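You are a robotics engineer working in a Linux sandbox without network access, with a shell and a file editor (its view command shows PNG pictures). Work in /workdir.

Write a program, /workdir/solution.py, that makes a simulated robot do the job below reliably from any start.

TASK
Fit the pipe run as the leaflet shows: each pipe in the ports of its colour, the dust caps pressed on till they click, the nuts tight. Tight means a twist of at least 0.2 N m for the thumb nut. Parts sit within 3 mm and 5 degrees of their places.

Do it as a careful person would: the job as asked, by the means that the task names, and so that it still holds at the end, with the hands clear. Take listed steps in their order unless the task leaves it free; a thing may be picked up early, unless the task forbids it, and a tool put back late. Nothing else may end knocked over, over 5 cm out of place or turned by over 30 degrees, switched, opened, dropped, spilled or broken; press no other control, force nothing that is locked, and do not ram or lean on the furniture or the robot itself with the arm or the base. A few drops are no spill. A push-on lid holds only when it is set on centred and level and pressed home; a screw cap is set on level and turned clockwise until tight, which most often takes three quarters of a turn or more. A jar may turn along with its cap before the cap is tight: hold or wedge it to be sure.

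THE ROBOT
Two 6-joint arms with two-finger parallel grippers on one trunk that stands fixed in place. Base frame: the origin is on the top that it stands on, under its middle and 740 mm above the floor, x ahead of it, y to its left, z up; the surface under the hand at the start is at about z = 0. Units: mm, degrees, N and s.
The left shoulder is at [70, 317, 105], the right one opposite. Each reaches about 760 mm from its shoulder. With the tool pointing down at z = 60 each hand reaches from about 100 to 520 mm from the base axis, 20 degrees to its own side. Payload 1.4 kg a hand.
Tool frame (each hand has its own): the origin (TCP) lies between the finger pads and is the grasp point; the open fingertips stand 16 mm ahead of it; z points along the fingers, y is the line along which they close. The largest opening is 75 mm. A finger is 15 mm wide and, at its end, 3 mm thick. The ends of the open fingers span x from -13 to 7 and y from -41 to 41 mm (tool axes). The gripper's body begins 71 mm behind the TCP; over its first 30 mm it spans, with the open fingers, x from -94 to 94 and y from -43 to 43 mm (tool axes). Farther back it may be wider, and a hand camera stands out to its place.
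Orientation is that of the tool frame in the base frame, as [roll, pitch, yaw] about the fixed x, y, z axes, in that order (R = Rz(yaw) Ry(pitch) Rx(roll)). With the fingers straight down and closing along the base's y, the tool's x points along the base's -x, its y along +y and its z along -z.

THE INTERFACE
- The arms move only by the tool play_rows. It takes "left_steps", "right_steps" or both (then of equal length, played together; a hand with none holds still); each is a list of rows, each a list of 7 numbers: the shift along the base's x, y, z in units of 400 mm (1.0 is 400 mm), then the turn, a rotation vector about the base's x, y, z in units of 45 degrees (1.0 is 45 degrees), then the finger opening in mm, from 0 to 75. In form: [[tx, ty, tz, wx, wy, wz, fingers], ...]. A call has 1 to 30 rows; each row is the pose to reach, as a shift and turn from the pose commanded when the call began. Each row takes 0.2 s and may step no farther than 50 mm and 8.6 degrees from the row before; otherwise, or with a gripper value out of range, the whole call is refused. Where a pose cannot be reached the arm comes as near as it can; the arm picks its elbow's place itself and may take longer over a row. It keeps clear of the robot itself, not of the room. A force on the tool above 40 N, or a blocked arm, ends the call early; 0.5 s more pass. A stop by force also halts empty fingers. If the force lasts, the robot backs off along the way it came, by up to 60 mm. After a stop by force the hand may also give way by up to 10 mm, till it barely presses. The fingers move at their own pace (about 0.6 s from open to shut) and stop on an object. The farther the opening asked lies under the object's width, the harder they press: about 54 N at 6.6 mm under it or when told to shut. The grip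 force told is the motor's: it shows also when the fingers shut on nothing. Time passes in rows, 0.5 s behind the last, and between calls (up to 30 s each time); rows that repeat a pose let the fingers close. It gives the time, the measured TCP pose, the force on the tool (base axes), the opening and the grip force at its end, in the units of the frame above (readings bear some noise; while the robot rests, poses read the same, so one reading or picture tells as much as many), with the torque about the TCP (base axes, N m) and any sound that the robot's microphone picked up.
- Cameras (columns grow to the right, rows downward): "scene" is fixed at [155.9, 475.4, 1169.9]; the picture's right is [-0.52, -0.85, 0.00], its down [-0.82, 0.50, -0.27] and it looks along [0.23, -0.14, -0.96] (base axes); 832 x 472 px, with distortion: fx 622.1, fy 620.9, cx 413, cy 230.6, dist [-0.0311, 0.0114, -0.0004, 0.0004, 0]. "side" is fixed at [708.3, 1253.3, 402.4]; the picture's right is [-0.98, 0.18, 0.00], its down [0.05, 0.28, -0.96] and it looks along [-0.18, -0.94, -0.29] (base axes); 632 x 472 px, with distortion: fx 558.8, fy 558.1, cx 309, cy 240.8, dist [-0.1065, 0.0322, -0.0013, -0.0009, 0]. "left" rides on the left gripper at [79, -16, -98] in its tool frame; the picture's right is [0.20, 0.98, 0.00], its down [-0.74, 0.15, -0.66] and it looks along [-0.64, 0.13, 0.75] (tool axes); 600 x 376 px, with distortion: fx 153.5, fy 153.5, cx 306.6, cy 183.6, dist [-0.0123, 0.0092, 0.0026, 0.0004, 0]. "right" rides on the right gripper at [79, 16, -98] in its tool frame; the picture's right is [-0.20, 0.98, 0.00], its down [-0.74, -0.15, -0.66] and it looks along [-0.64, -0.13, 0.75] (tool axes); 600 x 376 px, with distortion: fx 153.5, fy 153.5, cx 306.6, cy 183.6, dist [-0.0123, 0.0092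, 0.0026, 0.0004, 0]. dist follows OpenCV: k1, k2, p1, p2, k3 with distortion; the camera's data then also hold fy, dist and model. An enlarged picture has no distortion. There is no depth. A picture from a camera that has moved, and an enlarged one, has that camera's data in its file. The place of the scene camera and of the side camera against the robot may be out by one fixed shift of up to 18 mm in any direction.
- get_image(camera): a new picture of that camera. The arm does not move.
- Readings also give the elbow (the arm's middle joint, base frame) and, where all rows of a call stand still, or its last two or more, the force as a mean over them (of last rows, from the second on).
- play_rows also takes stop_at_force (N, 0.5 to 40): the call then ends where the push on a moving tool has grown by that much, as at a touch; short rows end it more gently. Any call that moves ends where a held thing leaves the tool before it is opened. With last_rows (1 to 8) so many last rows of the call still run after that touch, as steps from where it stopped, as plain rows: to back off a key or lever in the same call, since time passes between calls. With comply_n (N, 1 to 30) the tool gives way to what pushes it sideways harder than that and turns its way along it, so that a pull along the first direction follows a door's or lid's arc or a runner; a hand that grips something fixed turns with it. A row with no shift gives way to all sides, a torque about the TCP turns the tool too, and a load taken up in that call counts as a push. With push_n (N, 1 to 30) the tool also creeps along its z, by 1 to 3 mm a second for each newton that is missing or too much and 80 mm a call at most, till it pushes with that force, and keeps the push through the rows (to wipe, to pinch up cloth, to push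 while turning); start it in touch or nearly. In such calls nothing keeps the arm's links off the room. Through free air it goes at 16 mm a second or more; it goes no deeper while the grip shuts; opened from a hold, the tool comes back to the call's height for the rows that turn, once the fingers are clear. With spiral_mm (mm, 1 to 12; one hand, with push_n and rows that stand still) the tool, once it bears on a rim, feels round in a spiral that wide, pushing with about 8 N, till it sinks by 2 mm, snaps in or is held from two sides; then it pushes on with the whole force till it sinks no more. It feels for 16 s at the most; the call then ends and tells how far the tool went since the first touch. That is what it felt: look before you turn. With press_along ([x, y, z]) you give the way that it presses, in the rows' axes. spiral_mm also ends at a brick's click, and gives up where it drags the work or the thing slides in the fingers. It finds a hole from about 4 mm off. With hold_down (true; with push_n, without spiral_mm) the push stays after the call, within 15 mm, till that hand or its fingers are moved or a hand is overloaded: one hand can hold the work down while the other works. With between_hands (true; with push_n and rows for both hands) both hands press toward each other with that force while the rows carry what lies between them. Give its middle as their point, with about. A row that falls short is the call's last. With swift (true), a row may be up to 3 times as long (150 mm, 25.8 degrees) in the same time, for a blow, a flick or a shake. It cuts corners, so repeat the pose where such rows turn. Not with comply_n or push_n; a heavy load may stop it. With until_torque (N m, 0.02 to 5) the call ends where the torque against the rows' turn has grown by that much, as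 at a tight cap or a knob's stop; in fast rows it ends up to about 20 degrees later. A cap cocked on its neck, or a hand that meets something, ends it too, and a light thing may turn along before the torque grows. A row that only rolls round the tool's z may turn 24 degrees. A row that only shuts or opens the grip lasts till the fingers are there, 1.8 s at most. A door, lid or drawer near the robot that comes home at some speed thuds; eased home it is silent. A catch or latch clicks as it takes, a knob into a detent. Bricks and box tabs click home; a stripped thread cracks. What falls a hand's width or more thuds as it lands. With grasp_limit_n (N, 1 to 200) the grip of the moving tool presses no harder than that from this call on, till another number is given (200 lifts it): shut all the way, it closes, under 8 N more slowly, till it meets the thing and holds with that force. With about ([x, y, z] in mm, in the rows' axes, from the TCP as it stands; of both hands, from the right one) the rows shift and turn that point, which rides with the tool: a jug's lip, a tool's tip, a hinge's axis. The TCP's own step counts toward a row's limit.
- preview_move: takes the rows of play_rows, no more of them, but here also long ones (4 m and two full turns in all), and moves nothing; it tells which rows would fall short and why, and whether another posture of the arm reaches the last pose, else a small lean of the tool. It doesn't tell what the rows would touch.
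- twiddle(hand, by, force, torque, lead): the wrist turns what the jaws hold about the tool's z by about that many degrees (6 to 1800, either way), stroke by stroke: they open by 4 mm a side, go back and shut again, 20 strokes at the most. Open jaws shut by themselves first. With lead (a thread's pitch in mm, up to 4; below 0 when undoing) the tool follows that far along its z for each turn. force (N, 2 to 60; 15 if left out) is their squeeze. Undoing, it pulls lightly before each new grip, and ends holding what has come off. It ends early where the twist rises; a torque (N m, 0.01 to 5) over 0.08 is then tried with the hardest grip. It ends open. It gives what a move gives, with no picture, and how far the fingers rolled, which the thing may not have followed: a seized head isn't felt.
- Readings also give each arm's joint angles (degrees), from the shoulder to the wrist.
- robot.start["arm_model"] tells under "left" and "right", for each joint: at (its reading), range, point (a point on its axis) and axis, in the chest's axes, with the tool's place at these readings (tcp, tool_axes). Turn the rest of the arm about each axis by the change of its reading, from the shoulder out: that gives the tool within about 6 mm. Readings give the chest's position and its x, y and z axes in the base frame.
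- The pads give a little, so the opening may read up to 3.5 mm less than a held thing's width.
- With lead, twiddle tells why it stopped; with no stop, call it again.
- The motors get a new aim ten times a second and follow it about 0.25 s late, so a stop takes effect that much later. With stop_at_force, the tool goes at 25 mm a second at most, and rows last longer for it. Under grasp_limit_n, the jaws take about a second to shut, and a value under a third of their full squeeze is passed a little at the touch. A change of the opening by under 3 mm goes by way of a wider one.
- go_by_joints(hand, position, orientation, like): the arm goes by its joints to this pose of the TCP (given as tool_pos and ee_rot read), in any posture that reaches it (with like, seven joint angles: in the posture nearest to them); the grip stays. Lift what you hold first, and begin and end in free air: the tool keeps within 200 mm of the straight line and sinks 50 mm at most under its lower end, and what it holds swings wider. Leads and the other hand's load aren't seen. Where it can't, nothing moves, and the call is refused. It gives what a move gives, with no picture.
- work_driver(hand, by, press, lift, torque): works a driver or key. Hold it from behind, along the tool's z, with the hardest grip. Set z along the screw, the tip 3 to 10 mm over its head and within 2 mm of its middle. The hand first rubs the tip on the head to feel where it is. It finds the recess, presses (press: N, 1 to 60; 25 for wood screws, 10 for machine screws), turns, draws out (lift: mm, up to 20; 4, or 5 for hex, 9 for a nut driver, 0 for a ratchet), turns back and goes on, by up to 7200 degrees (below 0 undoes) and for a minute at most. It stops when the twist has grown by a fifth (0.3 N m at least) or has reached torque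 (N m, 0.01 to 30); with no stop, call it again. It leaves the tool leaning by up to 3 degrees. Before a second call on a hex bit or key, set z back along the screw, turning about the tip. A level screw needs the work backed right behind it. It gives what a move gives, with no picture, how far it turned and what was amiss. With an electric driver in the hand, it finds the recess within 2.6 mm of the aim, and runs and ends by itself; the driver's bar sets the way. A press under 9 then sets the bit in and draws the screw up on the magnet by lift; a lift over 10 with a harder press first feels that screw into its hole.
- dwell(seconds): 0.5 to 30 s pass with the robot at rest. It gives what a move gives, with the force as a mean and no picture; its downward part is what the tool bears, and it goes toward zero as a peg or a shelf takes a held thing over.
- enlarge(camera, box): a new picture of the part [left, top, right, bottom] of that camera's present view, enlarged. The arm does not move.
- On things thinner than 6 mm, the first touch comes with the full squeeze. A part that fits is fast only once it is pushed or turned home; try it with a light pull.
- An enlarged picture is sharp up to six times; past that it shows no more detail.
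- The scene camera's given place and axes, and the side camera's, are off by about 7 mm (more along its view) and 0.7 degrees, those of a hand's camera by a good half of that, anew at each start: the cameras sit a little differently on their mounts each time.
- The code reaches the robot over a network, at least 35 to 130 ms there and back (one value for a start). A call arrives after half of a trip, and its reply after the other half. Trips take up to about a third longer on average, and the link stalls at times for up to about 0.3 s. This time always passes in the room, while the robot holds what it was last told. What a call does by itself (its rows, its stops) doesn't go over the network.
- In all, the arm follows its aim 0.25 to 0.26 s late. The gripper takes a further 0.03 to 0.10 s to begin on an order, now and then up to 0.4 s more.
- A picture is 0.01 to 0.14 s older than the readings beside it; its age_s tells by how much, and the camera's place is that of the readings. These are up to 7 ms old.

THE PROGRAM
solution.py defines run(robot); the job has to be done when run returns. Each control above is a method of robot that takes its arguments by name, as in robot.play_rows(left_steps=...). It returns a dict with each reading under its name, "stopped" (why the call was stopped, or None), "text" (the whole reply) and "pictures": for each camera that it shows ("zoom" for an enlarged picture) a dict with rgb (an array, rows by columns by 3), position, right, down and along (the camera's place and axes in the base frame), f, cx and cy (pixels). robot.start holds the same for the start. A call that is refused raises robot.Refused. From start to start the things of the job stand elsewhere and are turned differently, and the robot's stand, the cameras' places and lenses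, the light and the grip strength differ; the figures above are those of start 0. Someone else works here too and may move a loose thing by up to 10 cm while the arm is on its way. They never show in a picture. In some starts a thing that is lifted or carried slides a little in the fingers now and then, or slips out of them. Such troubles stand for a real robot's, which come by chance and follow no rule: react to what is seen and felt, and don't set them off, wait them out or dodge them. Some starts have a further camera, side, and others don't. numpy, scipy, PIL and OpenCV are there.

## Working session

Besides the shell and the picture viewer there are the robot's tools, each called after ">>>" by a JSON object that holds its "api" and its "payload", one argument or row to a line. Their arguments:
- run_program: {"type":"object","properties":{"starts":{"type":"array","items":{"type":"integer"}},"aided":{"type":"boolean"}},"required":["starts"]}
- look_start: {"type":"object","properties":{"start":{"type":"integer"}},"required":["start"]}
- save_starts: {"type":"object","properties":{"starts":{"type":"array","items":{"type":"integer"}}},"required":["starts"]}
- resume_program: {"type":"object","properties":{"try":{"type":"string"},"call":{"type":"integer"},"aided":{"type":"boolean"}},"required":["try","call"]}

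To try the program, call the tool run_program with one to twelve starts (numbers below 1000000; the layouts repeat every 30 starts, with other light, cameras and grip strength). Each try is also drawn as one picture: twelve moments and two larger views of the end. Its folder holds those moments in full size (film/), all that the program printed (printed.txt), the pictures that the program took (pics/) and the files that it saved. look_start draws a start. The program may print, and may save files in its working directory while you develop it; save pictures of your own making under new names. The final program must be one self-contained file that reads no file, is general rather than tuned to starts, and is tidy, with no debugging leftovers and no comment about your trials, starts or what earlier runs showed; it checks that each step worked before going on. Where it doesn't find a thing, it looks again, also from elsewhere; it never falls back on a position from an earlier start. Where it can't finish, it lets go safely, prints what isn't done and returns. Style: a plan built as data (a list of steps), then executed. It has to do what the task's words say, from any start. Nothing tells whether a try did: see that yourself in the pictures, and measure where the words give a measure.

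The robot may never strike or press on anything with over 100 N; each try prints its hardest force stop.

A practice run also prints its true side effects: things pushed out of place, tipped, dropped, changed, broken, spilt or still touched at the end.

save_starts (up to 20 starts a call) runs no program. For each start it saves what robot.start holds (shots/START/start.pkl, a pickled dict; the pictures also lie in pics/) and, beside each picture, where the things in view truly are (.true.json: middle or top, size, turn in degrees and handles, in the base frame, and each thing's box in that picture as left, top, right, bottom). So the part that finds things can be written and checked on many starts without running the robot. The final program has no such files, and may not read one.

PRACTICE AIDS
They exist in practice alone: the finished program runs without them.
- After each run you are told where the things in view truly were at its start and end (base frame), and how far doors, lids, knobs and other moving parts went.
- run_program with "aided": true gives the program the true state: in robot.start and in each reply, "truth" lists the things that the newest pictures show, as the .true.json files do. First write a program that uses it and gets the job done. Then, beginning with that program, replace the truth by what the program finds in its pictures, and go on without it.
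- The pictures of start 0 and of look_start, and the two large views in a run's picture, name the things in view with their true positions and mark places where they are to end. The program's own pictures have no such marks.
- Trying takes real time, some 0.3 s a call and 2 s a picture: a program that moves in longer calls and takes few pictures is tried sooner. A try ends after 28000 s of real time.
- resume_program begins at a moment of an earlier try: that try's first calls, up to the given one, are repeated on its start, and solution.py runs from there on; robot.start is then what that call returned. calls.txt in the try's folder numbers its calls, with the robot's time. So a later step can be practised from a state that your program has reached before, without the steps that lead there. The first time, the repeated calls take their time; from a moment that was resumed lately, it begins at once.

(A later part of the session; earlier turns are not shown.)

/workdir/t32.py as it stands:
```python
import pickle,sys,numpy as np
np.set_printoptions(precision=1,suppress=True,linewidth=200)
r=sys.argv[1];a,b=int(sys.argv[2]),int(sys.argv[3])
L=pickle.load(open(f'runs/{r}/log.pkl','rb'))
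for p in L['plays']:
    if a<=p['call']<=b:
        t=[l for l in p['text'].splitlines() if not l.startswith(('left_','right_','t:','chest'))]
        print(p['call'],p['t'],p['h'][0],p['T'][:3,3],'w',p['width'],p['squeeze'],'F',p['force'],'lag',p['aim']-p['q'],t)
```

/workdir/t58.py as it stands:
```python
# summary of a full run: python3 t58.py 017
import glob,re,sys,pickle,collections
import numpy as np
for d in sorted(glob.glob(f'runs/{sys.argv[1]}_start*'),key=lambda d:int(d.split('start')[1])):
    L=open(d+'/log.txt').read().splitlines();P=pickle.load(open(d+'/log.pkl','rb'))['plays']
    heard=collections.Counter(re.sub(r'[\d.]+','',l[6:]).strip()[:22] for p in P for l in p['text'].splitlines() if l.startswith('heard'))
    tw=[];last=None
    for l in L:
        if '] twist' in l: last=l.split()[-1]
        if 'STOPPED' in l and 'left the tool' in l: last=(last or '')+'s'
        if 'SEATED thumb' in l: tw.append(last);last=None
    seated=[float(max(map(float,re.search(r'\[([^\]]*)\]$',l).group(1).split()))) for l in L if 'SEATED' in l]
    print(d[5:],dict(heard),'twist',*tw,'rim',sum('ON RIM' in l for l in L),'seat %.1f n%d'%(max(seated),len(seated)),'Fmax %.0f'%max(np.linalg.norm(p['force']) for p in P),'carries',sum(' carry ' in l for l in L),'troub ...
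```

>>> {"api": "run_program", "payload": {
  "starts": [60,10,31,33,34,36,43,44,45,46,47,48]
}}

```text
start 60: the program ran to its end; ended at 2873 s after 1605 calls; force stops 0; side effects: none; picture: runs/019_start60/film.png
truly, at the start (base frame, mm): red banded pipe middle [626.0, 333.0, 23.0], turned -127.0 degrees; yellow banded pipe middle [681.0, 480.0, 27.0], turned -45.0 degrees; blue banded pipe middle [707.0, 506.0, 27.0], turned -45.0 degrees; green banded pipe middle [786.0, 585.0, 39.0], turned -45.0 degrees; purple banded pipe middle [759.0, 559.0, 39.0], turned -45.0 degrees; black clamp block middle [348.0, 188.0, 9.0], turned -140.0 degrees; black clamp block middle [371.0, -112.0, 9.0], turned -158.0 degrees; brown clamp block middle [196.0, 65.0, 12.0], turned 42.0 degrees; brown clamp block middle [371.0, 70.0, 12.0], turned -133.0 degrees; cream clamp block middle [190.0, 269.0, 8.0], turned 30.0 degrees; cream clamp block middle [443.0, 135.0, 8.0], turned 135.0 degrees; thumb nut middle [260.0, 416.0, 10.0], turned -60.0 degrees; thumb nut middle [307.0, -171.0, 10.0], turned -145.0 degrees; thumb nut middle [135.0, -69.0, 10.0], turned 145.0 degrees; thumb nut middle [252.0, 134.0, 10.0], turned -100.0 degrees; dust cap middle [122.0, 374.0, 9.0], turned -9.0 degrees
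truly, at the end (base frame, mm): red banded pipe middle [464.0, 356.0, 43.0], turned -135.0 degrees; yellow banded pipe middle [486.0, 335.0, 43.0], turned 45.0 degrees; blue banded pipe middle [507.0, 314.0, 43.0], turned 45.0 degrees; green banded pipe middle [476.0, 345.0, 55.0], turned 45.0 degrees; purple banded pipe middle [497.0, 324.0, 55.0], turned -135.0 degrees; black clamp block middle [454.0, 302.0, 49.0], turned -135.0 degrees; black clamp block middle [518.0, 366.0, 49.0], turned -135.0 degrees; brown clamp block middle [518.0, 367.0, 70.0], turned 45.0 degrees; brown clamp block middle [454.0, 303.0, 70.0], turned -135.0 degrees; cream clamp block middle [454.0, 302.0, 90.0], turned 45.0 degrees; cream clamp block middle [517.0, 366.0, 90.0], turned 45.0 degrees; thumb nut middle [494.0, 263.0, 108.0], turned -99.0 degrees; thumb nut middle [414.0, 342.0, 108.0], turned -98.0 degrees; thumb nut middle [478.0, 406.0, 108.0], turned 173.0 degrees; thumb nut middle [557.0, 327.0, 108.0], turned -60.0 degrees; dust cap middle [338.0, 273.0, 43.0], turned -119.0 degrees
The pipe run is fitted.
19 2873.4 370 3637 5

start 10: the program ran to its end; ended at 2092 s after 1208 calls; force stops 1, the hardest at 40 N; side effects: none; picture: runs/019_start10/film.png
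truly, at the start (base frame, mm): red banded pipe middle [256.0, -88.0, 25.0], turned -146.0 degrees; yellow banded pipe middle [356.0, 229.0, 23.0], turned -18.0 degrees; blue banded pipe middle [342.0, 58.0, 27.0], turned 0.0 degrees; green banded pipe middle [342.0, 169.0, 39.0], turned 0.0 degrees; purple banded pipe middle [342.0, 132.0, 39.0], turned 0.0 degrees; black clamp block middle [154.0, -432.0, 9.0], turned -100.0 degrees; black clamp block middle [496.0, -735.0, 9.0], turned 61.0 degrees; brown clamp block middle [257.0, -502.0, 12.0], turned -90.0 degrees; brown clamp block middle [432.0, -421.0, 12.0], turned 156.0 degrees; cream clamp block middle [72.0, -584.0, 8.0], turned 180.0 degrees; cream clamp block middle [322.0, -567.0, 8.0], turned -97.0 degrees; thumb nut middle [156.0, -367.0, 10.0], turned -117.0 degrees; thumb nut middle [266.0, -627.0, 10.0], turned -135.0 degrees; thumb nut middle [362.0, -650.0, 10.0], turned 116.0 degrees; thumb nut middle [464.0, -646.0, 10.0], turned 36.0 degrees; dust cap middle [281.0, -681.0, 9.0], turned 141.0 degrees
truly, at the end (base frame, mm): red banded pipe middle [278.0, -219.0, 43.0], turned -90.0 degrees; yellow banded pipe middle [308.0, -221.0, 43.0], turned -90.0 degrees; blue banded pipe middle [337.0, -220.0, 43.0], turned -90.0 degrees; green banded pipe middle [293.0, -219.0, 55.0], turned -90.0 degrees; purple banded pipe middle [323.0, -219.0, 55.0], turned 90.0 degrees; black clamp block middle [308.0, -176.0, 49.0], turned -90.0 degrees; black clamp block middle [308.0, -265.0, 49.0], turned 90.0 degrees; brown clamp block middle [308.0, -176.0, 70.0], turned -90.0 degrees; brown clamp block middle [308.0, -266.0, 70.0], turned 90.0 degrees; cream clamp block middle [307.0, -176.0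, 90.0], turned -90.0 degrees; cream clamp block middle [307.0, -264.0, 90.0], turned -90.0 degrees; thumb nut middle [251.0, -265.0, 108.0], turned 47.0 degrees; thumb nut middle [363.0, -175.0, 108.0], turned -67.0 degrees; thumb nut middle [363.0, -265.0, 108.0], turned 101.0 degrees; thumb nut middle [251.0, -175.0, 108.0], turned 44.0 degrees; dust cap middle [246.0, -72.0, 43.0], turned -27.0 degrees
The pipe run is fitted.
19 2092.2 277 2716 1

start 31: the program ran to its end; ended at 2386 s after 1263 calls; force stops 0; side effects: none; picture: runs/019_start31/film.png
truly, at the start (base frame, mm): red banded pipe middle [342.0, 595.0, 27.0], turned 0.0 degrees; yellow banded pipe middle [226.0, 455.0, 23.0], turned 6.0 degrees; blue banded pipe middle [342.0, 558.0, 27.0], turned 0.0 degrees; green banded pipe middle [342.0, 669.0, 39.0], turned 0.0 degrees; purple banded pipe middle [342.0, 632.0, 39.0], turned 0.0 degrees; black clamp block middle [242.0, 0.0, 9.0], turned 178.0 degrees; black clamp block middle [401.0, 31.0, 9.0], turned -103.0 degrees; brown clamp block middle [135.0, -180.0, 12.0], turned -87.0 degrees; brown clamp block middle [419.0, 230.0, 12.0], turned 179.0 degrees; cream clamp block middle [84.0, 159.0, 8.0], turned -129.0 degrees; cream clamp block middle [358.0, -29.0, 8.0], turned -92.0 degrees; thumb nut middle [65.0, -57.0, 10.0], turned 111.0 degrees; thumb nut middle [391.0, -223.0, 10.0], turned -130.0 degrees; thumb nut middle [395.0, -96.0, 10.0], turned 103.0 degrees; thumb nut middle [569.0, -7.0, 10.0], turned 68.0 degrees; dust cap middle [514.0, -92.0, 9.0], turned 143.0 degrees
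truly, at the end (base frame, mm): red banded pipe middle [278.0, 281.0, 43.0], turned 90.0 degrees; yellow banded pipe middle [308.0, 279.0, 43.0], turned -90.0 degrees; blue banded pipe middle [338.0, 280.0, 43.0], turned -90.0 degrees; green banded pipe middle [292.0, 281.0, 55.0], turned -90.0 degrees; purple banded pipe middle [322.0, 281.0, 55.0], turned -90.0 degrees; black clamp block middle [308.0, 325.0, 49.0], turned -90.0 degrees; black clamp block middle [308.0, 236.0, 49.0], turned -90.0 degrees; brown clamp block middle [308.0, 235.0, 70.0], turned -90.0 degrees; brown clamp block middle [308.0, 326.0, 70.0], turned -90.0 degrees; cream clamp block middle [307.0, 325.0, 90.0], turned -90.0 degrees; cream clamp block middle [307.0, 235.0, 90.0], turned -90.0 degrees; thumb nut middle [363.0, 235.0, 108.0], turned -166.0 degrees; thumb nut middle [251.0, 325.0, 108.0], turned -2.0 degrees; thumb nut middle [363.0, 325.0, 108.0], turned 164.0 degrees; thumb nut middle [251.0, 235.0, 108.0], turned 105.0 degrees; dust cap middle [246.0, 132.0, 43.0], turned -178.0 degrees
The pipe run is fitted.
19 2386.1 299 3080 3

start 33: the program ran to its end; ended at 2231 s after 1242 calls; force stops 0; side effects: none; picture: runs/019_start33/film.png
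truly, at the start (base frame, mm): red banded pipe middle [429.0, 243.0, 23.0], turned 163.0 degrees; yellow banded pipe middle [257.0, -54.0, 25.0], turned -156.0 degrees; blue banded pipe middle [342.0, 58.0, 27.0], turned 0.0 degrees; green banded pipe middle [342.0, 169.0, 39.0], turned 0.0 degrees; purple banded pipe middle [342.0, 132.0, 39.0], turned 0.0 degrees; black clamp block middle [261.0, -469.0, 9.0], turned -110.0 degrees; black clamp block middle [320.0, -590.0, 9.0], turned 180.0 degrees; brown clamp block middle [101.0, -427.0, 12.0], turned -104.0 degrees; brown clamp block middle [450.0, -532.0, 12.0], turned -94.0 degrees; cream clamp block middle [143.0, -569.0, 8.0], turned 20.0 degrees; cream clamp block middle [507.0, -653.0, 8.0], turned -149.0 degrees; thumb nut middle [414.0, -707.0, 10.0], turned 152.0 degrees; thumb nut middle [342.0, -706.0, 10.0], turned 92.0 degrees; thumb nut middle [182.0, -286.0, 10.0], turned -157.0 degrees; thumb nut middle [422.0, -400.0, 10.0], turned -28.0 degrees; dust cap middle [152.0, -674.0, 9.0], turned 24.0 degrees
truly, at the end (base frame, mm): red banded pipe middle [277.0, -219.0, 43.0], turned 90.0 degrees; yellow banded pipe middle [307.0, -221.0, 43.0], turned 90.0 degrees; blue banded pipe middle [337.0, -219.0, 43.0], turned -90.0 degrees; green banded pipe middle [292.0, -220.0, 55.0], turned -90.0 degrees; purple banded pipe middle [322.0, -219.0, 55.0], turned -90.0 degrees; black clamp block middle [307.0, -175.0, 49.0], turned -90.0 degrees; black clamp block middle [307.0, -265.0, 49.0], turned -90.0 degrees; brown clamp block middle [307.0, -265.0, 70.0], turned -90.0 degrees; brown clamp block middle [307.0, -176.0, 70.0], turned -90.0 degrees; cream clamp block middle [307.0, -175.0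, 90.0], turned 90.0 degrees; cream clamp block middle [307.0, -264.0, 90.0], turned -90.0 degrees; thumb nut middle [251.0, -175.0, 108.0], turned -140.0 degrees; thumb nut middle [363.0, -265.0, 108.0], turned 144.0 degrees; thumb nut middle [251.0, -265.0, 108.0], turned -96.0 degrees; thumb nut middle [363.0, -175.0, 108.0], turned -10.0 degrees; dust cap middle [246.0, -72.0, 43.0], turned 152.0 degrees
The pipe run is fitted.
19 2231.2 293 2957 1

start 34: the program ran to its end; ended at 2460 s after 1339 calls; force stops 0; side effects: none; picture: runs/019_start34/film.png
truly, at the start (base frame, mm): red banded pipe middle [400.0, 440.0, 23.0], turned -157.0 degrees; yellow banded pipe middle [366.0, 108.0, 25.0], turned -49.0 degrees; blue banded pipe middle [342.0, 258.0, 27.0], turned 0.0 degrees; green banded pipe middle [342.0, 369.0, 39.0], turned 0.0 degrees; purple banded pipe middle [342.0, 332.0, 39.0], turned 0.0 degrees; black clamp block middle [230.0, -251.0, 9.0], turned -86.0 degrees; black clamp block middle [421.0, -255.0, 9.0], turned -92.0 degrees; brown clamp block middle [291.0, -303.0, 12.0], turned -87.0 degrees; brown clamp block middle [260.0, -544.0, 12.0], turned 100.0 degrees; cream clamp block middle [256.0, -360.0, 8.0], turned -83.0 degrees; cream clamp block middle [539.0, -336.0, 8.0], turned -98.0 degrees; thumb nut middle [169.0, 21.0, 10.0], turned -19.0 degrees; thumb nut middle [17.0, -194.0, 10.0], turned 24.0 degrees; thumb nut middle [310.0, -437.0, 10.0], turned 13.0 degrees; thumb nut middle [81.0, -426.0, 10.0], turned -161.0 degrees; dust cap middle [419.0, -307.0, 9.0], turned 57.0 degrees
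truly, at the end (base frame, mm): red banded pipe middle [278.0, -20.0, 43.0], turned 90.0 degrees; yellow banded pipe middle [308.0, -19.0, 43.0], turned -90.0 degrees; blue banded pipe middle [338.0, -19.0, 43.0], turned -90.0 degrees; green banded pipe middle [292.0, -19.0, 55.0], turned -90.0 degrees; purple banded pipe middle [322.0, -20.0, 55.0], turned -90.0 degrees; black clamp block middle [308.0, -65.0, 49.0], turned -90.0 degrees; black clamp block middle [308.0, 24.0, 49.0], turned -90.0 degrees; brown clamp block middle [308.0, 24.0, 70.0], turned -90.0 degrees; brown clamp block middle [308.0, -66.0, 70.0], turned 90.0 degrees; cream clamp block middle [307.0, -66.0, 90.0], turned -90.0 degrees; cream clamp block middle [307.0, 25.0, 90.0], turned -90.0 degrees; thumb nut middle [363.0, 25.0, 108.0], turned -29.0 degrees; thumb nut middle [251.0, -65.0, 108.0], turned -123.0 degrees; thumb nut middle [363.0, -65.0, 108.0], turned 51.0 degrees; thumb nut middle [251.0, 25.0, 108.0], turned 5.0 degrees; dust cap middle [246.0, -168.0, 43.0], turned 96.0 degrees
The pipe run is fitted.
19 2459.9 303 3266 4

start 36: the program ran to its end; ended at 2090 s after 1166 calls; force stops 0; side effects: none; picture: runs/019_start36/film.png
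truly, at the start (base frame, mm): red banded pipe middle [342.0, 445.0, 27.0], turned 0.0 degrees; yellow banded pipe middle [323.0, 621.0, 23.0], turned 159.0 degrees; blue banded pipe middle [280.0, 315.0, 23.0], turned -178.0 degrees; green banded pipe middle [342.0, 519.0, 39.0], turned 0.0 degrees; purple banded pipe middle [342.0, 482.0, 39.0], turned 0.0 degrees; black clamp block middle [265.0, -93.0, 9.0], turned -85.0 degrees; black clamp block middle [434.0, -109.0, 9.0], turned -91.0 degrees; brown clamp block middle [355.0, -412.0, 12.0], turned -113.0 degrees; brown clamp block middle [455.0, -157.0, 12.0], turned 87.0 degrees; cream clamp block middle [261.0, -190.0, 8.0], turned 79.0 degrees; cream clamp block middle [529.0, -209.0, 8.0], turned -91.0 degrees; thumb nut middle [165.0, -36.0, 10.0], turned -35.0 degrees; thumb nut middle [380.0, -286.0, 10.0], turned 28.0 degrees; thumb nut middle [634.0, -202.0, 10.0], turned 5.0 degrees; thumb nut middle [57.0, -160.0, 10.0], turned -105.0 degrees; dust cap middle [503.0, -273.0, 9.0], turned -122.0 degrees
truly, at the end (base frame, mm): red banded pipe middle [277.0, 129.0, 43.0], turned -90.0 degrees; yellow banded pipe middle [307.0, 131.0, 43.0], turned 90.0 degrees; blue banded pipe middle [337.0, 130.0, 43.0], turned 90.0 degrees; green banded pipe middle [292.0, 130.0, 55.0], turned -90.0 degrees; purple banded pipe middle [322.0, 130.0, 55.0], turned -90.0 degrees; black clamp block middle [307.0, 175.0, 49.0], turned -90.0 degrees; black clamp block middle [307.0, 84.0, 49.0], turned -90.0 degrees; brown clamp block middle [308.0, 85.0, 70.0], turned -90.0 degrees; brown clamp block middle [307.0, 175.0, 70.0], turned 90.0 degrees; cream clamp block middle [306.0, 175.0, 90.0], turned 90.0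 degrees; cream clamp block middle [307.0, 85.0, 90.0], turned -90.0 degrees; thumb nut middle [363.0, 175.0, 108.0], turned -6.0 degrees; thumb nut middle [363.0, 85.0, 108.0], turned 27.0 degrees; thumb nut middle [251.0, 175.0, 108.0], turned 55.0 degrees; thumb nut middle [251.0, 85.0, 108.0], turned -21.0 degrees; dust cap middle [246.0, -18.0, 43.0], turned 30.0 degrees
The pipe run is fitted.
19 2089.8 246 2520 0

start 43: the program ran to its end; ended at 2120 s after 1147 calls; force stops 0; side effects: none; picture: runs/019_start43/film.png
truly, at the start (base frame, mm): red banded pipe middle [253.0, 309.0, 25.0], turned -134.0 degrees; yellow banded pipe middle [342.0, 421.0, 27.0], turned 0.0 degrees; blue banded pipe middle [342.0, 458.0, 27.0], turned 0.0 degrees; green banded pipe middle [342.0, 569.0, 39.0], turned 0.0 degrees; purple banded pipe middle [342.0, 532.0, 39.0], turned 0.0 degrees; black clamp block middle [101.0, 22.0, 9.0], turned -153.0 degrees; black clamp block middle [375.0, -72.0, 9.0], turned -167.0 degrees; brown clamp block middle [256.0, -107.0, 12.0], turned -85.0 degrees; brown clamp block middle [502.0, -118.0, 12.0], turned -89.0 degrees; cream clamp block middle [28.0, -134.0, 8.0], turned -81.0 degrees; cream clamp block middle [425.0, -337.0, 8.0], turned -4.0 degrees; thumb nut middle [242.0, -165.0, 10.0], turned 130.0 degrees; thumb nut middle [351.0, -309.0, 10.0], turned 172.0 degrees; thumb nut middle [284.0, -298.0, 10.0], turned 94.0 degrees; thumb nut middle [524.0, -252.0, 10.0], turned 12.0 degrees; dust cap middle [133.0, -133.0, 9.0], turned -49.0 degrees
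truly, at the end (base frame, mm): red banded pipe middle [277.0, 180.0, 43.0], turned 90.0 degrees; yellow banded pipe middle [307.0, 179.0, 43.0], turned -90.0 degrees; blue banded pipe middle [337.0, 180.0, 43.0], turned -90.0 degrees; green banded pipe middle [292.0, 180.0, 55.0], turned -90.0 degrees; purple banded pipe middle [322.0, 180.0, 55.0], turned -90.0 degrees; black clamp block middle [307.0, 225.0, 49.0], turned -90.0 degrees; black clamp block middle [307.0, 136.0, 49.0], turned -90.0 degrees; brown clamp block middle [307.0, 225.0, 70.0], turned -90.0 degrees; brown clamp block middle [308.0, 136.0, 70.0], turned -90.0 degrees; cream clamp block middle [307.0, 226.0, 90.0], turned -90.0 degrees; cream clamp block middle [308.0, 135.0, 90.0], turned -90.0 degrees; thumb nut middle [363.0, 225.0, 108.0], turned 164.0 degrees; thumb nut middle [251.0, 225.0, 108.0], turned -126.0 degrees; thumb nut middle [363.0, 135.0, 108.0], turned 172.0 degrees; thumb nut middle [251.0, 135.0, 108.0], turned 20.0 degrees; dust cap middle [368.0, 328.0, 43.0], turned 41.0 degrees
The pipe run is fitted.
19 2119.5 272 2607 1

start 44: the program ran to its end; ended at 1972 s after 1098 calls; force stops 0; side effects: none; picture: runs/019_start44/film.png
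truly, at the start (base frame, mm): red banded pipe middle [342.0, 195.0, 27.0], turned 0.0 degrees; yellow banded pipe middle [342.0, 121.0, 27.0], turned 0.0 degrees; blue banded pipe middle [344.0, 52.0, 25.0], turned 172.0 degrees; green banded pipe middle [342.0, 269.0, 39.0], turned 0.0 degrees; purple banded pipe middle [342.0, 232.0, 39.0], turned 0.0 degrees; black clamp block middle [162.0, -306.0, 9.0], turned -161.0 degrees; black clamp block middle [440.0, -124.0, 9.0], turned -22.0 degrees; brown clamp block middle [257.0, -402.0, 12.0], turned -90.0 degrees; brown clamp block middle [425.0, -348.0, 12.0], turned -2.0 degrees; cream clamp block middle [228.0, -468.0, 8.0], turned -92.0 degrees; cream clamp block middle [448.0, -610.0, 8.0], turned -83.0 degrees; thumb nut middle [311.0, -548.0, 10.0], turned 161.0 degrees; thumb nut middle [451.0, -222.0, 10.0], turned -1.0 degrees; thumb nut middle [110.0, -447.0, 10.0], turned -17.0 degrees; thumb nut middle [417.0, -525.0, 10.0], turned 28.0 degrees; dust cap middle [123.0, -533.0, 9.0], turned 83.0 degrees
truly, at the end (base frame, mm): red banded pipe middle [277.0, -120.0, 43.0], turned -90.0 degrees; yellow banded pipe middle [307.0, -119.0, 43.0], turned -90.0 degrees; blue banded pipe middle [337.0, -119.0, 43.0], turned 90.0 degrees; green banded pipe middle [292.0, -120.0, 55.0], turned -90.0 degrees; purple banded pipe middle [322.0, -120.0, 55.0], turned -90.0 degrees; black clamp block middle [307.0, -165.0, 49.0], turned -91.0 degrees; black clamp block middle [307.0, -76.0, 49.0], turned -90.0 degrees; brown clamp block middle [308.0, -75.0, 70.0], turned -90.0 degrees; brown clamp block middle [308.0, -165.0, 70.0], turned 90.0 degrees; cream clamp block middle [307.0, -75.0, 90.0],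 turned -90.0 degrees; cream clamp block middle [308.0, -165.0, 90.0], turned -90.0 degrees; thumb nut middle [363.0, -75.0, 108.0], turned -140.0 degrees; thumb nut middle [251.0, -75.0, 108.0], turned -42.0 degrees; thumb nut middle [251.0, -165.0, 108.0], turned 93.0 degrees; thumb nut middle [363.0, -165.0, 108.0], turned 69.0 degrees; dust cap middle [368.0, 28.0, 43.0], turned -144.0 degrees
The pipe run is fitted.
19 1971.6 248 2464 0

start 45: the program ran to its end; ended at 2044 s after 1148 calls; force stops 0; side effects: none; picture: runs/019_start45/film.png
truly, at the start (base frame, mm): red banded pipe middle [342.0, 595.0, 27.0], turned 0.0 degrees; yellow banded pipe middle [331.0, 456.0, 25.0], turned -21.0 degrees; blue banded pipe middle [305.0, 746.0, 23.0], turned 154.0 degrees; green banded pipe middle [342.0, 669.0, 39.0], turned 0.0 degrees; purple banded pipe middle [342.0, 632.0, 39.0], turned 0.0 degrees; black clamp block middle [58.0, 152.0, 9.0], turned -115.0 degrees; black clamp block middle [272.0, -234.0, 9.0], turned -90.0 degrees; brown clamp block middle [155.0, -6.0, 12.0], turned 93.0 degrees; brown clamp block middle [500.0, -6.0, 12.0], turned -102.0 degrees; cream clamp block middle [311.0, -48.0, 8.0], turned -92.0 degrees; cream clamp block middle [405.0, -230.0, 8.0], turned -33.0 degrees; thumb nut middle [320.0, 10.0, 10.0], turned 149.0 degrees; thumb nut middle [143.0, -183.0, 10.0], turned 119.0 degrees; thumb nut middle [83.0, -111.0, 10.0], turned -68.0 degrees; thumb nut middle [388.0, 18.0, 10.0], turned -89.0 degrees; dust cap middle [171.0, -98.0, 9.0], turned -144.0 degrees
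truly, at the end (base frame, mm): red banded pipe middle [277.0, 280.0, 43.0], turned 90.0 degrees; yellow banded pipe middle [307.0, 279.0, 43.0], turned -90.0 degrees; blue banded pipe middle [337.0, 280.0, 43.0], turned 90.0 degrees; green banded pipe middle [292.0, 280.0, 55.0], turned -90.0 degrees; purple banded pipe middle [322.0, 280.0, 55.0], turned -90.0 degrees; black clamp block middle [308.0, 325.0, 49.0], turned -90.0 degrees; black clamp block middle [308.0, 235.0, 49.0], turned -90.0 degrees; brown clamp block middle [307.0, 324.0, 70.0], turned 90.0 degrees; brown clamp block middle [308.0, 235.0, 70.0], turned -90.0 degrees; cream clamp block middle [306.0, 325.0, 90.0], turned -90.0 degrees; cream clamp block middle [307.0, 235.0, 90.0], turned 90.0 degrees; thumb nut middle [363.0, 325.0, 108.0], turned -179.0 degrees; thumb nut middle [251.0, 235.0, 108.0], turned -116.0 degrees; thumb nut middle [363.0, 235.0, 108.0], turned -17.0 degrees; thumb nut middle [251.0, 325.0, 108.0], turned -62.0 degrees; dust cap middle [368.0, 132.0, 43.0], turned -13.0 degrees
The pipe run is fitted.
19 2043.8 260 2565 1

start 46: the program ran to its end; ended at 2211 s after 1193 calls; force stops 0; side effects: none; picture: runs/019_start46/film.png
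truly, at the start (base frame, mm): red banded pipe middle [342.0, 395.0, 27.0], turned 0.0 degrees; yellow banded pipe middle [238.0, 249.0, 25.0], turned -169.0 degrees; blue banded pipe middle [342.0, 358.0, 27.0], turned 0.0 degrees; green banded pipe middle [342.0, 469.0, 39.0], turned 0.0 degrees; purple banded pipe middle [342.0, 432.0, 39.0], turned 0.0 degrees; black clamp block middle [150.0, -77.0, 9.0], turned -138.0 degrees; black clamp block middle [423.0, -148.0, 9.0], turned -90.0 degrees; brown clamp block middle [266.0, -239.0, 12.0], turned -87.0 degrees; brown clamp block middle [401.0, -247.0, 12.0], turned -151.0 degrees; cream clamp block middle [378.0, -478.0, 8.0], turned 6.0 degrees; cream clamp block middle [541.0, -347.0, 8.0], turned -161.0 degrees; thumb nut middle [167.0, -294.0, 10.0], turned 122.0 degrees; thumb nut middle [314.0, -429.0, 10.0], turned 103.0 degrees; thumb nut middle [439.0, -18.0, 10.0], turned -161.0 degrees; thumb nut middle [-6.0, -198.0, 10.0], turned -6.0 degrees; dust cap middle [233.0, -318.0, 9.0], turned 88.0 degrees
truly, at the end (base frame, mm): red banded pipe middle [277.0, 81.0, 43.0], turned -90.0 degrees; yellow banded pipe middle [307.0, 80.0, 43.0], turned 90.0 degrees; blue banded pipe middle [337.0, 80.0, 43.0], turned -90.0 degrees; green banded pipe middle [292.0, 81.0, 55.0], turned -90.0 degrees; purple banded pipe middle [322.0, 79.0, 55.0], turned -90.0 degrees; black clamp block middle [307.0, 125.0, 49.0], turned -90.0 degrees; black clamp block middle [307.0, 34.0, 49.0], turned -90.0 degrees; brown clamp block middle [308.0, 35.0, 70.0], turned -90.0 degrees; brown clamp block middle [308.0, 124.0, 70.0], turned -90.0 degrees; cream clamp block middle [308.0, 124.0, 90.0], turned 90.0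 degrees; cream clamp block middle [307.0, 35.0, 90.0], turned -90.0 degrees; thumb nut middle [251.0, 125.0, 108.0], turned -84.0 degrees; thumb nut middle [363.0, 35.0, 108.0], turned 172.0 degrees; thumb nut middle [363.0, 125.0, 108.0], turned -145.0 degrees; thumb nut middle [251.0, 35.0, 108.0], turned -148.0 degrees; dust cap middle [246.0, 228.0, 43.0], turned -173.0 degrees
The pipe run is fitted.
19 2210.7 275 2779 2

start 47: the program ran to its end; ended at 2428 s after 1315 calls; force stops 1, the hardest at 40 N; side effects: none; picture: runs/019_start47/film.png
truly, at the start (base frame, mm): red banded pipe middle [342.0, 395.0, 27.0], turned 0.0 degrees; yellow banded pipe middle [342.0, 321.0, 27.0], turned 0.0 degrees; blue banded pipe middle [342.0, 358.0, 27.0], turned 0.0 degrees; green banded pipe middle [342.0, 469.0, 39.0], turned 0.0 degrees; purple banded pipe middle [342.0, 432.0, 39.0], turned 0.0 degrees; black clamp block middle [217.0, -468.0, 9.0], turned 141.0 degrees; black clamp block middle [419.0, 15.0, 9.0], turned 5.0 degrees; brown clamp block middle [55.0, -150.0, 12.0], turned -162.0 degrees; brown clamp block middle [329.0, -135.0, 12.0], turned 101.0 degrees; cream clamp block middle [393.0, -235.0, 8.0], turned -73.0 degrees; cream clamp block middle [310.0, -353.0, 8.0], turned 92.0 degrees; thumb nut middle [279.0, -233.0, 10.0], turned 11.0 degrees; thumb nut middle [208.0, -135.0, 10.0], turned -154.0 degrees; thumb nut middle [209.0, -379.0, 10.0], turned 95.0 degrees; thumb nut middle [520.0, -350.0, 10.0], turned -30.0 degrees; dust cap middle [150.0, -1.0, 9.0], turned 100.0 degrees
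truly, at the end (base frame, mm): red banded pipe middle [277.0, 80.0, 43.0], turned -90.0 degrees; yellow banded pipe middle [307.0, 80.0, 43.0], turned -90.0 degrees; blue banded pipe middle [337.0, 80.0, 43.0], turned -90.0 degrees; green banded pipe middle [292.0, 80.0, 55.0], turned -90.0 degrees; purple banded pipe middle [322.0, 80.0, 55.0], turned -90.0 degrees; black clamp block middle [307.0, 125.0, 49.0], turned 90.0 degrees; black clamp block middle [307.0, 35.0, 49.0], turned 90.0 degrees; brown clamp block middle [307.0, 35.0, 70.0], turned -90.0 degrees; brown clamp block middle [307.0, 125.0, 70.0], turned 90.0 degrees; cream clamp block middle [307.0, 125.0, 90.0], turned -90.0 degrees; cream clamp block middle [307.0, 34.0, 90.0], turned 90.0 degrees; thumb nut middle [363.0, 35.0, 108.0], turned 32.0 degrees; thumb nut middle [363.0, 125.0, 108.0], turned -175.0 degrees; thumb nut middle [251.0, 35.0, 108.0], turned 176.0 degrees; thumb nut middle [251.0, 125.0, 109.0], turned -32.0 degrees; dust cap middle [368.0, 228.0, 43.0], turned 158.0 degrees
The pipe run is fitted.
19 2428.0 319 3235 4

start 48: the program ran to its end; ended at 2488 s after 1422 calls; force stops 0; side effects: none; picture: runs/019_start48/film.png
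truly, at the start (base frame, mm): red banded pipe middle [444.0, 288.0, 23.0], turned 0.0 degrees; yellow banded pipe middle [342.0, 21.0, 27.0], turned 0.0 degrees; blue banded pipe middle [311.0, -7.0, 16.0], turned 180.0 degrees; green banded pipe middle [342.0, 169.0, 39.0], turned 0.0 degrees; purple banded pipe middle [342.0, 132.0, 39.0], turned 0.0 degrees; black clamp block middle [181.0, -766.0, 9.0], turned 89.0 degrees; black clamp block middle [376.0, -428.0, 9.0], turned 88.0 degrees; brown clamp block middle [193.0, -529.0, 12.0], turned -75.0 degrees; brown clamp block middle [508.0, -729.0, 12.0], turned 163.0 degrees; cream clamp block middle [156.0, -659.0, 8.0], turned 153.0 degrees; cream clamp block middle [368.0, -518.0, 8.0], turned 72.0 degrees; thumb nut middle [471.0, -569.0, 10.0], turned 146.0 degrees; thumb nut middle [228.0, -640.0, 10.0], turned -104.0 degrees; thumb nut middle [210.0, -446.0, 10.0], turned 118.0 degrees; thumb nut middle [508.0, -493.0, 10.0], turned 0.0 degrees; dust cap middle [168.0, -342.0, 9.0], turned -163.0 degrees
truly, at the end (base frame, mm): red banded pipe middle [277.0, -220.0, 43.0], turned -90.0 degrees; yellow banded pipe middle [308.0, -219.0, 43.0], turned 90.0 degrees; blue banded pipe middle [338.0, -220.0, 43.0], turned -90.0 degrees; green banded pipe middle [292.0, -221.0, 55.0], turned -90.0 degrees; purple banded pipe middle [322.0, -220.0, 55.0], turned 90.0 degrees; black clamp block middle [308.0, -266.0, 49.0], turned -90.0 degrees; black clamp block middle [308.0, -175.0, 49.0], turned 90.0 degrees; brown clamp block middle [308.0, -175.0, 70.0], turned -90.0 degrees; brown clamp block middle [307.0, -266.0, 70.0], turned 90.0 degrees; cream clamp block middle [307.0, -265.0, 90.0],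 turned -90.0 degrees; cream clamp block middle [307.0, -175.0, 90.0], turned 90.0 degrees; thumb nut middle [251.0, -265.0, 108.0], turned 164.0 degrees; thumb nut middle [363.0, -265.0, 108.0], turned -52.0 degrees; thumb nut middle [363.0, -175.0, 108.0], turned 178.0 degrees; thumb nut middle [251.0, -175.0, 108.0], turned 38.0 degrees; dust cap middle [246.0, -368.0, 43.0], turned -62.0 degrees
The pipe run is fitted.
19 2487.7 386 3147 2
```

```bash
cd /workdir; python3 t58.py 019; grep -n "TROUBLE\|STOPPED" runs/019_start*/log.txt | grep -v "left the tool\|can't take that pose" | cut -c10-190
```

```text
019_start10 {'snap': 4} twist 0.50 0.50 0.52 0.52 rim 5 seat 1.4 n19 Fmax 16 carries 21 troubles 1
019_start31 {'snap': 4} twist 0.52 0.55 0.55 0.46 rim 0 seat 1.6 n19 Fmax 26 carries 25 troubles 3
019_start33 {'snap': 4} twist 0.42 0.50 0.56 0.49 rim 2 seat 1.3 n19 Fmax 17 carries 21 troubles 1
019_start34 {'snap': 4} twist 0.41 0.53 0.49 0.54 rim 1 seat 2.0 n19 Fmax 17 carries 25 troubles 4
019_start36 {'snap': 4} twist 0.55 0.47 0.55 0.53 rim 2 seat 1.3 n19 Fmax 15 carries 21 troubles 0
019_start43 {'snap': 4} twist 0.57 0.52 0.58 0.58 rim 0 seat 1.6 n19 Fmax 15 carries 21 troubles 1
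019_start44 {'snap': 4} twist 0.47 0.52 0.52 0.53 rim 1 seat 2.8 n20 Fmax 20 carries 20 troubles 0
019_start45 {'snap': 4} twist 0.51 0.51 0.53 0.53 rim 0 seat 1.3 n19 Fmax 17 carries 23 troubles 1
019_start46 {'snap': 4} twist 0.53 0.43 0.53 0.46 rim 0 seat 1.8 n19 Fmax 15 carries 23 troubles 2
019_start47 {'snap': 4} twist 0.58 0.54 0.39 0.55 rim 2 seat 1.1 n19 Fmax 15 carries 25 troubles 4
019_start48 {'snap': 4} twist 0.52 0.53 0.52 0.53 rim 2 seat 3.0 n22 Fmax 21 carries 25 troubles 2
019_start60 {'snap': 4} twist 0.53 0.53 0.52 0.54 rim 1 seat 1.5 n21 Fmax 29 carries 29 troubles 5
start10/log.txt:174:[195 274s] STOPPED stopped in row 4 (right hand): the force on the tool passed its limit at 40 N (the readings are from after the stop); the commanded pose is no
start10/log.txt:175:[196 275s] TROUBLE Trouble the right arm was stopped: stopped in row 4 (right hand): the force on the tool passed its limit at 40 N (the readings are from after 
start31/log.txt:159:[186 265s] TROUBLE Lost the dust cap is not where it was
start31/log.txt:444:[513 741s] TROUBLE Lost the brown block is not where it was
start31/log.txt:601:[709 1100s] TROUBLE Trouble the cream block sits badly in the fingers
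start34/log.txt:669:[735 980s] TROUBLE Trouble the thumb nut sits badly in the fingers
start34/log.txt:936:[1157 1961s] STOPPED None [ 0.1 -0.3 -3.5] 25.90 ["hed as far as the arm can: row 2 (row 2: the arm would meet the robot's body; short by 7.0 mm and 0.0 degrees)
start34/log.txt:937:[1158 1962s] TROUBLE Trouble the right arm was stopped: it came too near the robot itself
start43/log.txt:91:[107 165s] TROUBLE Lost the dust cap is not where it was
start45/log.txt:445:[497 678s] TROUBLE Lost the brown block is not where it was
start46/log.txt:529:[585 796s] TROUBLE Lost the cream block is not where it was
start46/log.txt:837:[1043 1830s] TROUBLE Trouble the thumb nut sits badly in the fingers
start47/log.txt:138:[145 203s] TROUBLE Lost the dust cap is not where it was
start47/log.txt:466:[527 740s] STOPPED stopped in row 1 (right hand): the force on the tool passed its limit at 40 N (the readings are from after the stop); the commanded pose is no
start47/log.txt:467:[528 740s] TROUBLE Trouble the right arm was stopped: stopped in row 1 (right hand): the force on the tool passed its limit at 40 N (the readings are from after 
start47/log.txt:483:[562 838s] STOPPED None [0.9 0.3 2.5] 35.50 ["hed as far as the arm can: row 3 (row 3: the arm would meet the robot's body; short by 5.0 mm and 0.0 degrees)"]
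start47/log.txt:484:[563 839s] TROUBLE Trouble the right arm was stopped: it came too near the robot itself
start47/log.txt:500:[597 936s] STOPPED None [2.2 1.2 2.7] 35.70 ["hed as far as the arm can: row 3 (row 3: the arm would meet the robot's body; short by 4.0 mm and 0.0 degrees)"]
start47/log.txt:501:[598 937s] TROUBLE Trouble the right arm was stopped: it came too near the robot itself
start48/log.txt:158:[199 289s] TROUBLE Lost the dust cap is not where it was
start60/log.txt:61:[60 66s] TROUBLE Lost the dust cap is not where it was
start60/log.txt:178:[210 319s] STOPPED None [ 0.6 -1.3  2.1] 31.90 ["hed as far as the arm can: row 2 (row 2: the arm would meet the robot's body; short by 9.0 mm and 0.0 degrees)"]
start60/log.txt:179:[211 320s] TROUBLE Trouble the left arm was stopped: it came too near the robot itself
start60/log.txt:190:[236 395s] STOPPED None [-0.1  2.   1.8] 31.70 ["d as far as the arm can: row 21 (row 21: the arm would meet the robot's body; short by 2.0 mm and 9.0 degrees)"]
start60/log.txt:191:[237 396s] TROUBLE Trouble the left arm was stopped: it came too near the robot itself
start60/log.txt:212:[285 536s] STOPPED None [ 3.8 -3.1  0.6] 31.60 ["hed as far as the arm can: row 4 (row 4: the arm would meet the robot's body; short by 7.0 mm and 0.0 degrees)"]
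start60/log.txt:214:[287 536s] TROUBLE Trouble the left arm was stopped: it came too near the robot itself
start60/log.txt:640:[802 1234s] TROUBLE Lost the purple pipe is not where it was
```

```bash
cd /workdir && sed -n '164,178p' runs/019_start10/log.txt | cut -c1-330; python3 t32.py 019_start10 188 197 | cut -c1-130; echo =====; sed -n '458,503p' runs/019_start47/log.txt | grep -v "leads\|evidence\|anyhow" | cut -c1-230; python3 t32.py 019_start47 521 529 | cut -c1-130; grep -n "twist\|SEATED thumb" runs/019_start47/log.txt | grep -v turned.twist | cut -c1-120
```

```text
[185 261s] step 10.30 miss [-0.56 -0.03 10.01] lag [ 0.24  1.08  0.24 -0.54 -0.35  0.32] F [-0.3 -1.6  0.9] push 1.06
[186 262s] step 8.01 miss [-0.39 -0.05  8.94] lag [ 0.24  1.24  0.25 -0.67 -0.35  0.3 ] F [-0.3 -1.4  2.1] push 1.84
[187 263s] step 6.94 miss [-0.04 -0.04  7.84] lag [ 0.24  1.44  0.22 -0.69 -0.35  0.3 ] F [-1.1 -2.2  2.9] push 2.85
[188 265s] step 5.84 miss [-0.16  0.18  7.38] lag [ 0.19  1.75  0.22 -0.79 -0.35  0.3 ] F [-3.2 -4.2  3.5] push 4.36
[189 266s] step 5.38 miss [-0.    0.19  7.2 ] lag [ 0.19  2.12  0.22 -0.88 -0.35  0.53] F [-2.7 -4.1  6.2] push 6.18
[190 267s] lower [0.47 0.28 7.35] push -7.92
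[191 268s] lower [0.26 0.48 6.66] push 1.98
[192 269s] press 5 [-0.    0.47  6.9 ] F [-0.9 -1.4  7.3] push 3.94 []
[193 271s] press 9 [-0.14  0.45  6.36] F [ 0.5 -1.5  9.9] push 7.47 []
[194 272s] press 13 [-0.5   0.43  6.12] F [ 0.5 -0.6 14.4] push 12.05 []
[195 274s] STOPPED stopped in row 4 (right hand): the force on the tool passed its limit at 40 N (the readings are from after the stop); the commanded pose is now the measured one [0.8 0.1 2.2] 16.90 []
[196 275s] TROUBLE Trouble the right arm was stopped: stopped in row 4 (right hand): the force on the tool passed its limit at 40 N (the readings are from after the stop); the commanded pose is now the measured one
[200 278s] hold across 0.07 sup 0.83 [ 0.1   0.   -0.02  0.04 -0.82 -0.  ] 
[200 278s] correct r dust cap pic [200] ok sup 0.80 n 47 moved [ 0.1 -0.  -0.   0.  -0.2  0. ] at [234. -74.  63.]
[201 278s] hold across 0.07 sup 0.83 [ 0.04  0.    0.08  0.01 -0.65  0.  ] 
188 264.6 r [233.6 -74.6  61.1] w 16.9 49.8 F [-3.2 -4.2  3.5] lag [ 0.2  1.7  0.2 -0.8 -0.4  0.3] ["right joints allow a turn abo
189 265.7 r [233.7 -74.4  61. ] w 16.9 50.1 F [-2.7 -4.1  6.2] lag [ 0.2  2.1  0.2 -0.9 -0.4  0.5] ["right joints allow a turn abo
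190 266.9 r [233.5 -74.6  61.1] w 16.9 50.4 F [2.3 4.5 5.8] lag [-0.7 -0.8  1.6 -1.7  0.9  0.5] ["right joints allow a turn about 
191 267.9 r [233.2 -74.6  60.4] w 16.9 50.3 F [-1.7  0.1  6.1] lag [-0.7  1.3  1.4 -1.5  0.8  0.5] ["right joints allow a turn abo
192 269.2 r [233.1 -74.8  60.6] w 16.9 49.9 F [-0.9 -1.4  7.3] lag [ 0.   1.6  1.5 -0.8 -0.2  0.1] ["right joints allow a turn abo
193 270.6 r [233.  -74.9  60.1] w 16.9 50.0 F [ 0.5 -1.5  9.9] lag [ 0.   2.4  2.  -1.1 -0.4  0.1] ["right joints allow a turn abo
194 272.0 r [232.8 -75.2  59.9] w 16.9 50.0 F [ 0.5 -0.6 14.4] lag [ 0.   3.3  2.6 -1.4 -0.6  0.1] ["right joints allow a turn abo
195 273.9 r [234.6 -74.6  50.3] w 16.9 49.8 F [0.8 0.1 2.2] lag [ 0.   2.8  3.  -0.4 -0.5  0.2] ["right joints allow a turn about 
=====
[516 716s] correct l brown block pic [516] ok sup 0.54 n 144 moved [-0.3 -0.4  0.  -0.7 -0.4  0.2] at [304. 118.  58.]
[516 716s] SEATED brown block [-0.39  0.39]
[516 716s] SNAP 10 brown block
[516 716s] plan brown block 0 direct left inf first (brown block right 15.27)
[516 716s] carry brown block right 0 [ 15.9  -15.9   -2.23] [53.52 -4.77 26.64] from [  51. -154.   -0.] to [144.  35.   0.] tilt 0.00
[523 735s] correct r brown block pic [523] ok sup 0.66 n 129 moved [ 0.7  0.3 -0.3 -0.1 -0.1 -0. ] at [  50. -154.   -0.]
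[525 737s] correct r brown block pic [525] ok sup 0.58 n 116 moved [-0.6  0.1 -0.1 -0.   0.   0. ] at [  51. -154.   -0.]
[526 738s] grasp miss [ 1.76 -0.56  0.54] push 0.48
[527 740s] STOPPED stopped in row 1 (right hand): the force on the tool passed its limit at 40 N (the readings are from after the stop); the commanded pose is now the measured one [0.5 1.2 2. ] 21.20 []
[528 740s] TROUBLE Trouble the right arm was stopped: stopped in row 1 (right hand): the force on the tool passed its limit at 40 N (the readings are from after the stop); the commanded pose is now the measured one
[534 753s] correct r base plate pic [534] ok sup 0.70 n 408 moved [-0.2  0.5  0.7  0.3  0.1 -0.1] at [305.  74.   1.]
[540 767s] correct r base plate pic [540] ok sup 0.49 n 471 moved [-1.1 -1.3 -1.2 -0.   0.2  0.1] at [303.  75.  -1.]
[541 767s] correct r leaflet pic [541] ok sup 0.49 n 64 moved [29.2 -4.  -3.6 -0.1 -2.7  4.5] at [481.  43.   4.]
[546 776s] correct r base plate pic [546] ok sup 0.74 n 395 moved [ 0.6 -0.4  0.4 -0.2  0.1  0.1] at [304.  73.   1.]
[547 776s] examine brown block [  45. -136.   11.] pics [537, 542, 544, 547] sup 0.74 n 854 mid [  53.3 -153.3   12.6] tilt 0.21 yaw 107.30 flat True
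[555 808s] examine brown block [  53. -153.   13.] pics [537, 542, 544, 547, 549, 551, 553, 555] sup 0.75 n 1576 mid [  53.2 -153.4   12.7] tilt 0.16 yaw 107.31 flat True
[555 808s] plan brown block 0 direct left inf first (brown block right 12.44)
[555 808s] carry brown block right 0 [16.  0.  0.] [28.   -4.41 25.38] from [  53. -153.    0.] to [104. -25.   0.] tilt 0.00
[559 835s] correct r brown block pic [559] ok sup 0.63 n 197 moved [-0.5  1.1  0.3 -0.1  0.1 -0.1] at [  52. -154.    0.]
[561 837s] correct r brown block pic [561] ok sup 0.56 n 207 moved [ 0.1  0.3  0.1  0.   0.1 -0. ] at [  52. -154.    0.]
[562 838s] STOPPED None [0.9 0.3 2.5] 35.50 ["hed as far as the arm can: row 3 (row 3: the arm would meet the robot's body; short by 5.0 mm and 0.0 degrees)"]
[563 839s] TROUBLE Trouble the right arm was stopped: it came too near the robot itself
[569 851s] correct r base plate pic [569] ok sup 0.70 n 397 moved [ 0.7  0.  -0.1  0.1  0.1 -0.1] at [305.  73.   0.]
[575 865s] correct r base plate pic [575] ok sup 0.60 n 449 moved [-0.7 -1.5 -1.1 -0.1  0.2  0.1] at [303.  75.  -1.]
[580 871s] examine brown block [  43. -138.   10.] pics [572, 576, 578, 580] sup 0.74 n 766 mid [  53.3 -153.4   13.5] tilt 0.29 yaw -72.62 flat True
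[582 889s] correct r base plate pic [582] ok sup 0.46 n 243 moved [-0.8 -1.7  1.4  0.1  0.3  0.2] at [303.  75.   1.]
[585 893s] correct r base plate pic [585] ok sup 0.63 n 417 moved [ 0.1  0.7 -0.   0.4 -0.1 -0.1] at [305.  74.   0.]
[590 903s] examine brown block [  53. -153.   13.] pics [572, 576, 578, 580, 583, 586, 588, 590] sup 0.74 n 1649 mid [  53.3 -153.6   13.5] tilt 0.23 yaw 107.54 flat True
[590 903s] plan brown block 0 direct left inf first (brown block right 17.53)
[590 903s] carry brown block right 0 [16.  0.  0.] [28.   -4.41 25.38] from [  53. -154.    0.] to [104.  -5.   0.] tilt 0.00
[594 933s] correct r brown block pic [594] ok sup 0.66 n 200 moved [-0.1  0.8  0.8 -0.1  0.1 -0.2] at [  53. -154.    1.]
[596 935s] correct r brown block pic [596] ok sup 0.56 n 207 moved [-0.1 -0.   0.2  0.   0.1 -0.1] at [  53. -154.    0.]
[597 936s] STOPPED None [2.2 1.2 2.7] 35.70 ["hed as far as the arm can: row 3 (row 3: the arm would meet the robot's body; short by 4.0 mm and 0.0 degrees)"]
[598 937s] TROUBLE Trouble the right arm was stopped: it came too near the robot itself
[604 948s] correct r base plate pic [604] ok sup 0.67 n 393 moved [ 0.5  0.6  0.4 -0.2 -0.1  0. ] at [305.  74.   0.]
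521 733.8 r [  57.8 -112.1  118.5] w 36.4 0.0 F [2.1 3.7 2.3] lag [ 0.9 -0.6  0.9 -1.1  1.   0.2] ["right joints allow a turn abou
522 735.3 r [  57.5 -111.2   71.6] w 36.4 0.0 F [ 1.9 -0.4  3.2] lag [ 0.8  0.6  0.6 -0.5  0.9 -1. ] ["right joints allow a turn a
524 737.0 r [  46.6 -105.    44.1] w 36.4 0.2 F [ 2.2 -0.3  2.1] lag [ 0.6  0.6  0.6 -0.4 -0.5 -0.6] ["right joints allow a turn a
526 738.5 r [  40.5 -102.4   27.1] w 36.4 0.1 F [1.6 0.4 1.6] lag [ 0.8  0.6  0.7 -0.7 -0.7 -0.8] ["right joints allow a turn abou
527 739.8 r [  41.  -100.9   29.1] w 21.2 57.9 F [0.5 1.2 2. ] lag [ 0.6  0.8  1.1 -1.  -0.3 -0.6] ["right joints allow a turn abo
787:[970 1638s] twist 0.39 turned 0.40 0.30
788:[971 1639s] twist 0.65 turned 1.91 0.29
789:[972 1640s] twist 0.65 turned 1.70 0.33
790:[973 1642s] twist 0.65 turned 1.78 0.32
791:[974 1643s] twist 0.65 turned 1.68 0.33
794:[980 1654s] twist 0.39 turned 0.12 0.35
795:[981 1655s] twist 0.65 turned 0.29 0.58
798:[986 1660s] SEATED thumb nut [0.77]
867:[1099 1925s] twist 0.39 turned 0.19 0.33
868:[1100 1926s] twist 0.65 turned 0.47 0.54
871:[1105 1930s] SEATED thumb nut [0.14]
918:[1180 2110s] twist 0.39 turned 0.78 0.23
919:[1181 2111s] twist 0.65 turned 1.66 0.34
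920:[1182 2112s] twist 0.65 turned 1.39 0.39
921:[1183 2114s] twist 0.65 turned 1.63 0.34
922:[1184 2115s] twist 0.65 turned 1.46 0.37
931:[1200 2158s] twist 0.39 turned 0.30 0.32
932:[1201 2160s] twist 0.65 turned 1.81 0.31
933:[1202 2161s] twist 0.65 turned 1.45 0.37
934:[1203 2163s] twist 0.65 turned 1.29 0.40
935:[1204 2164s] twist 0.65 turned 1.35 0.39
938:[1209 2168s] SEATED thumb nut [1.11]
999:[1304 2410s] twist 0.39 turned 0.20 0.33
1000:[1305 2411s] twist 0.65 turned 0.43 0.55
1003:[1310 2415s] SEATED thumb nut [-0.06]
```

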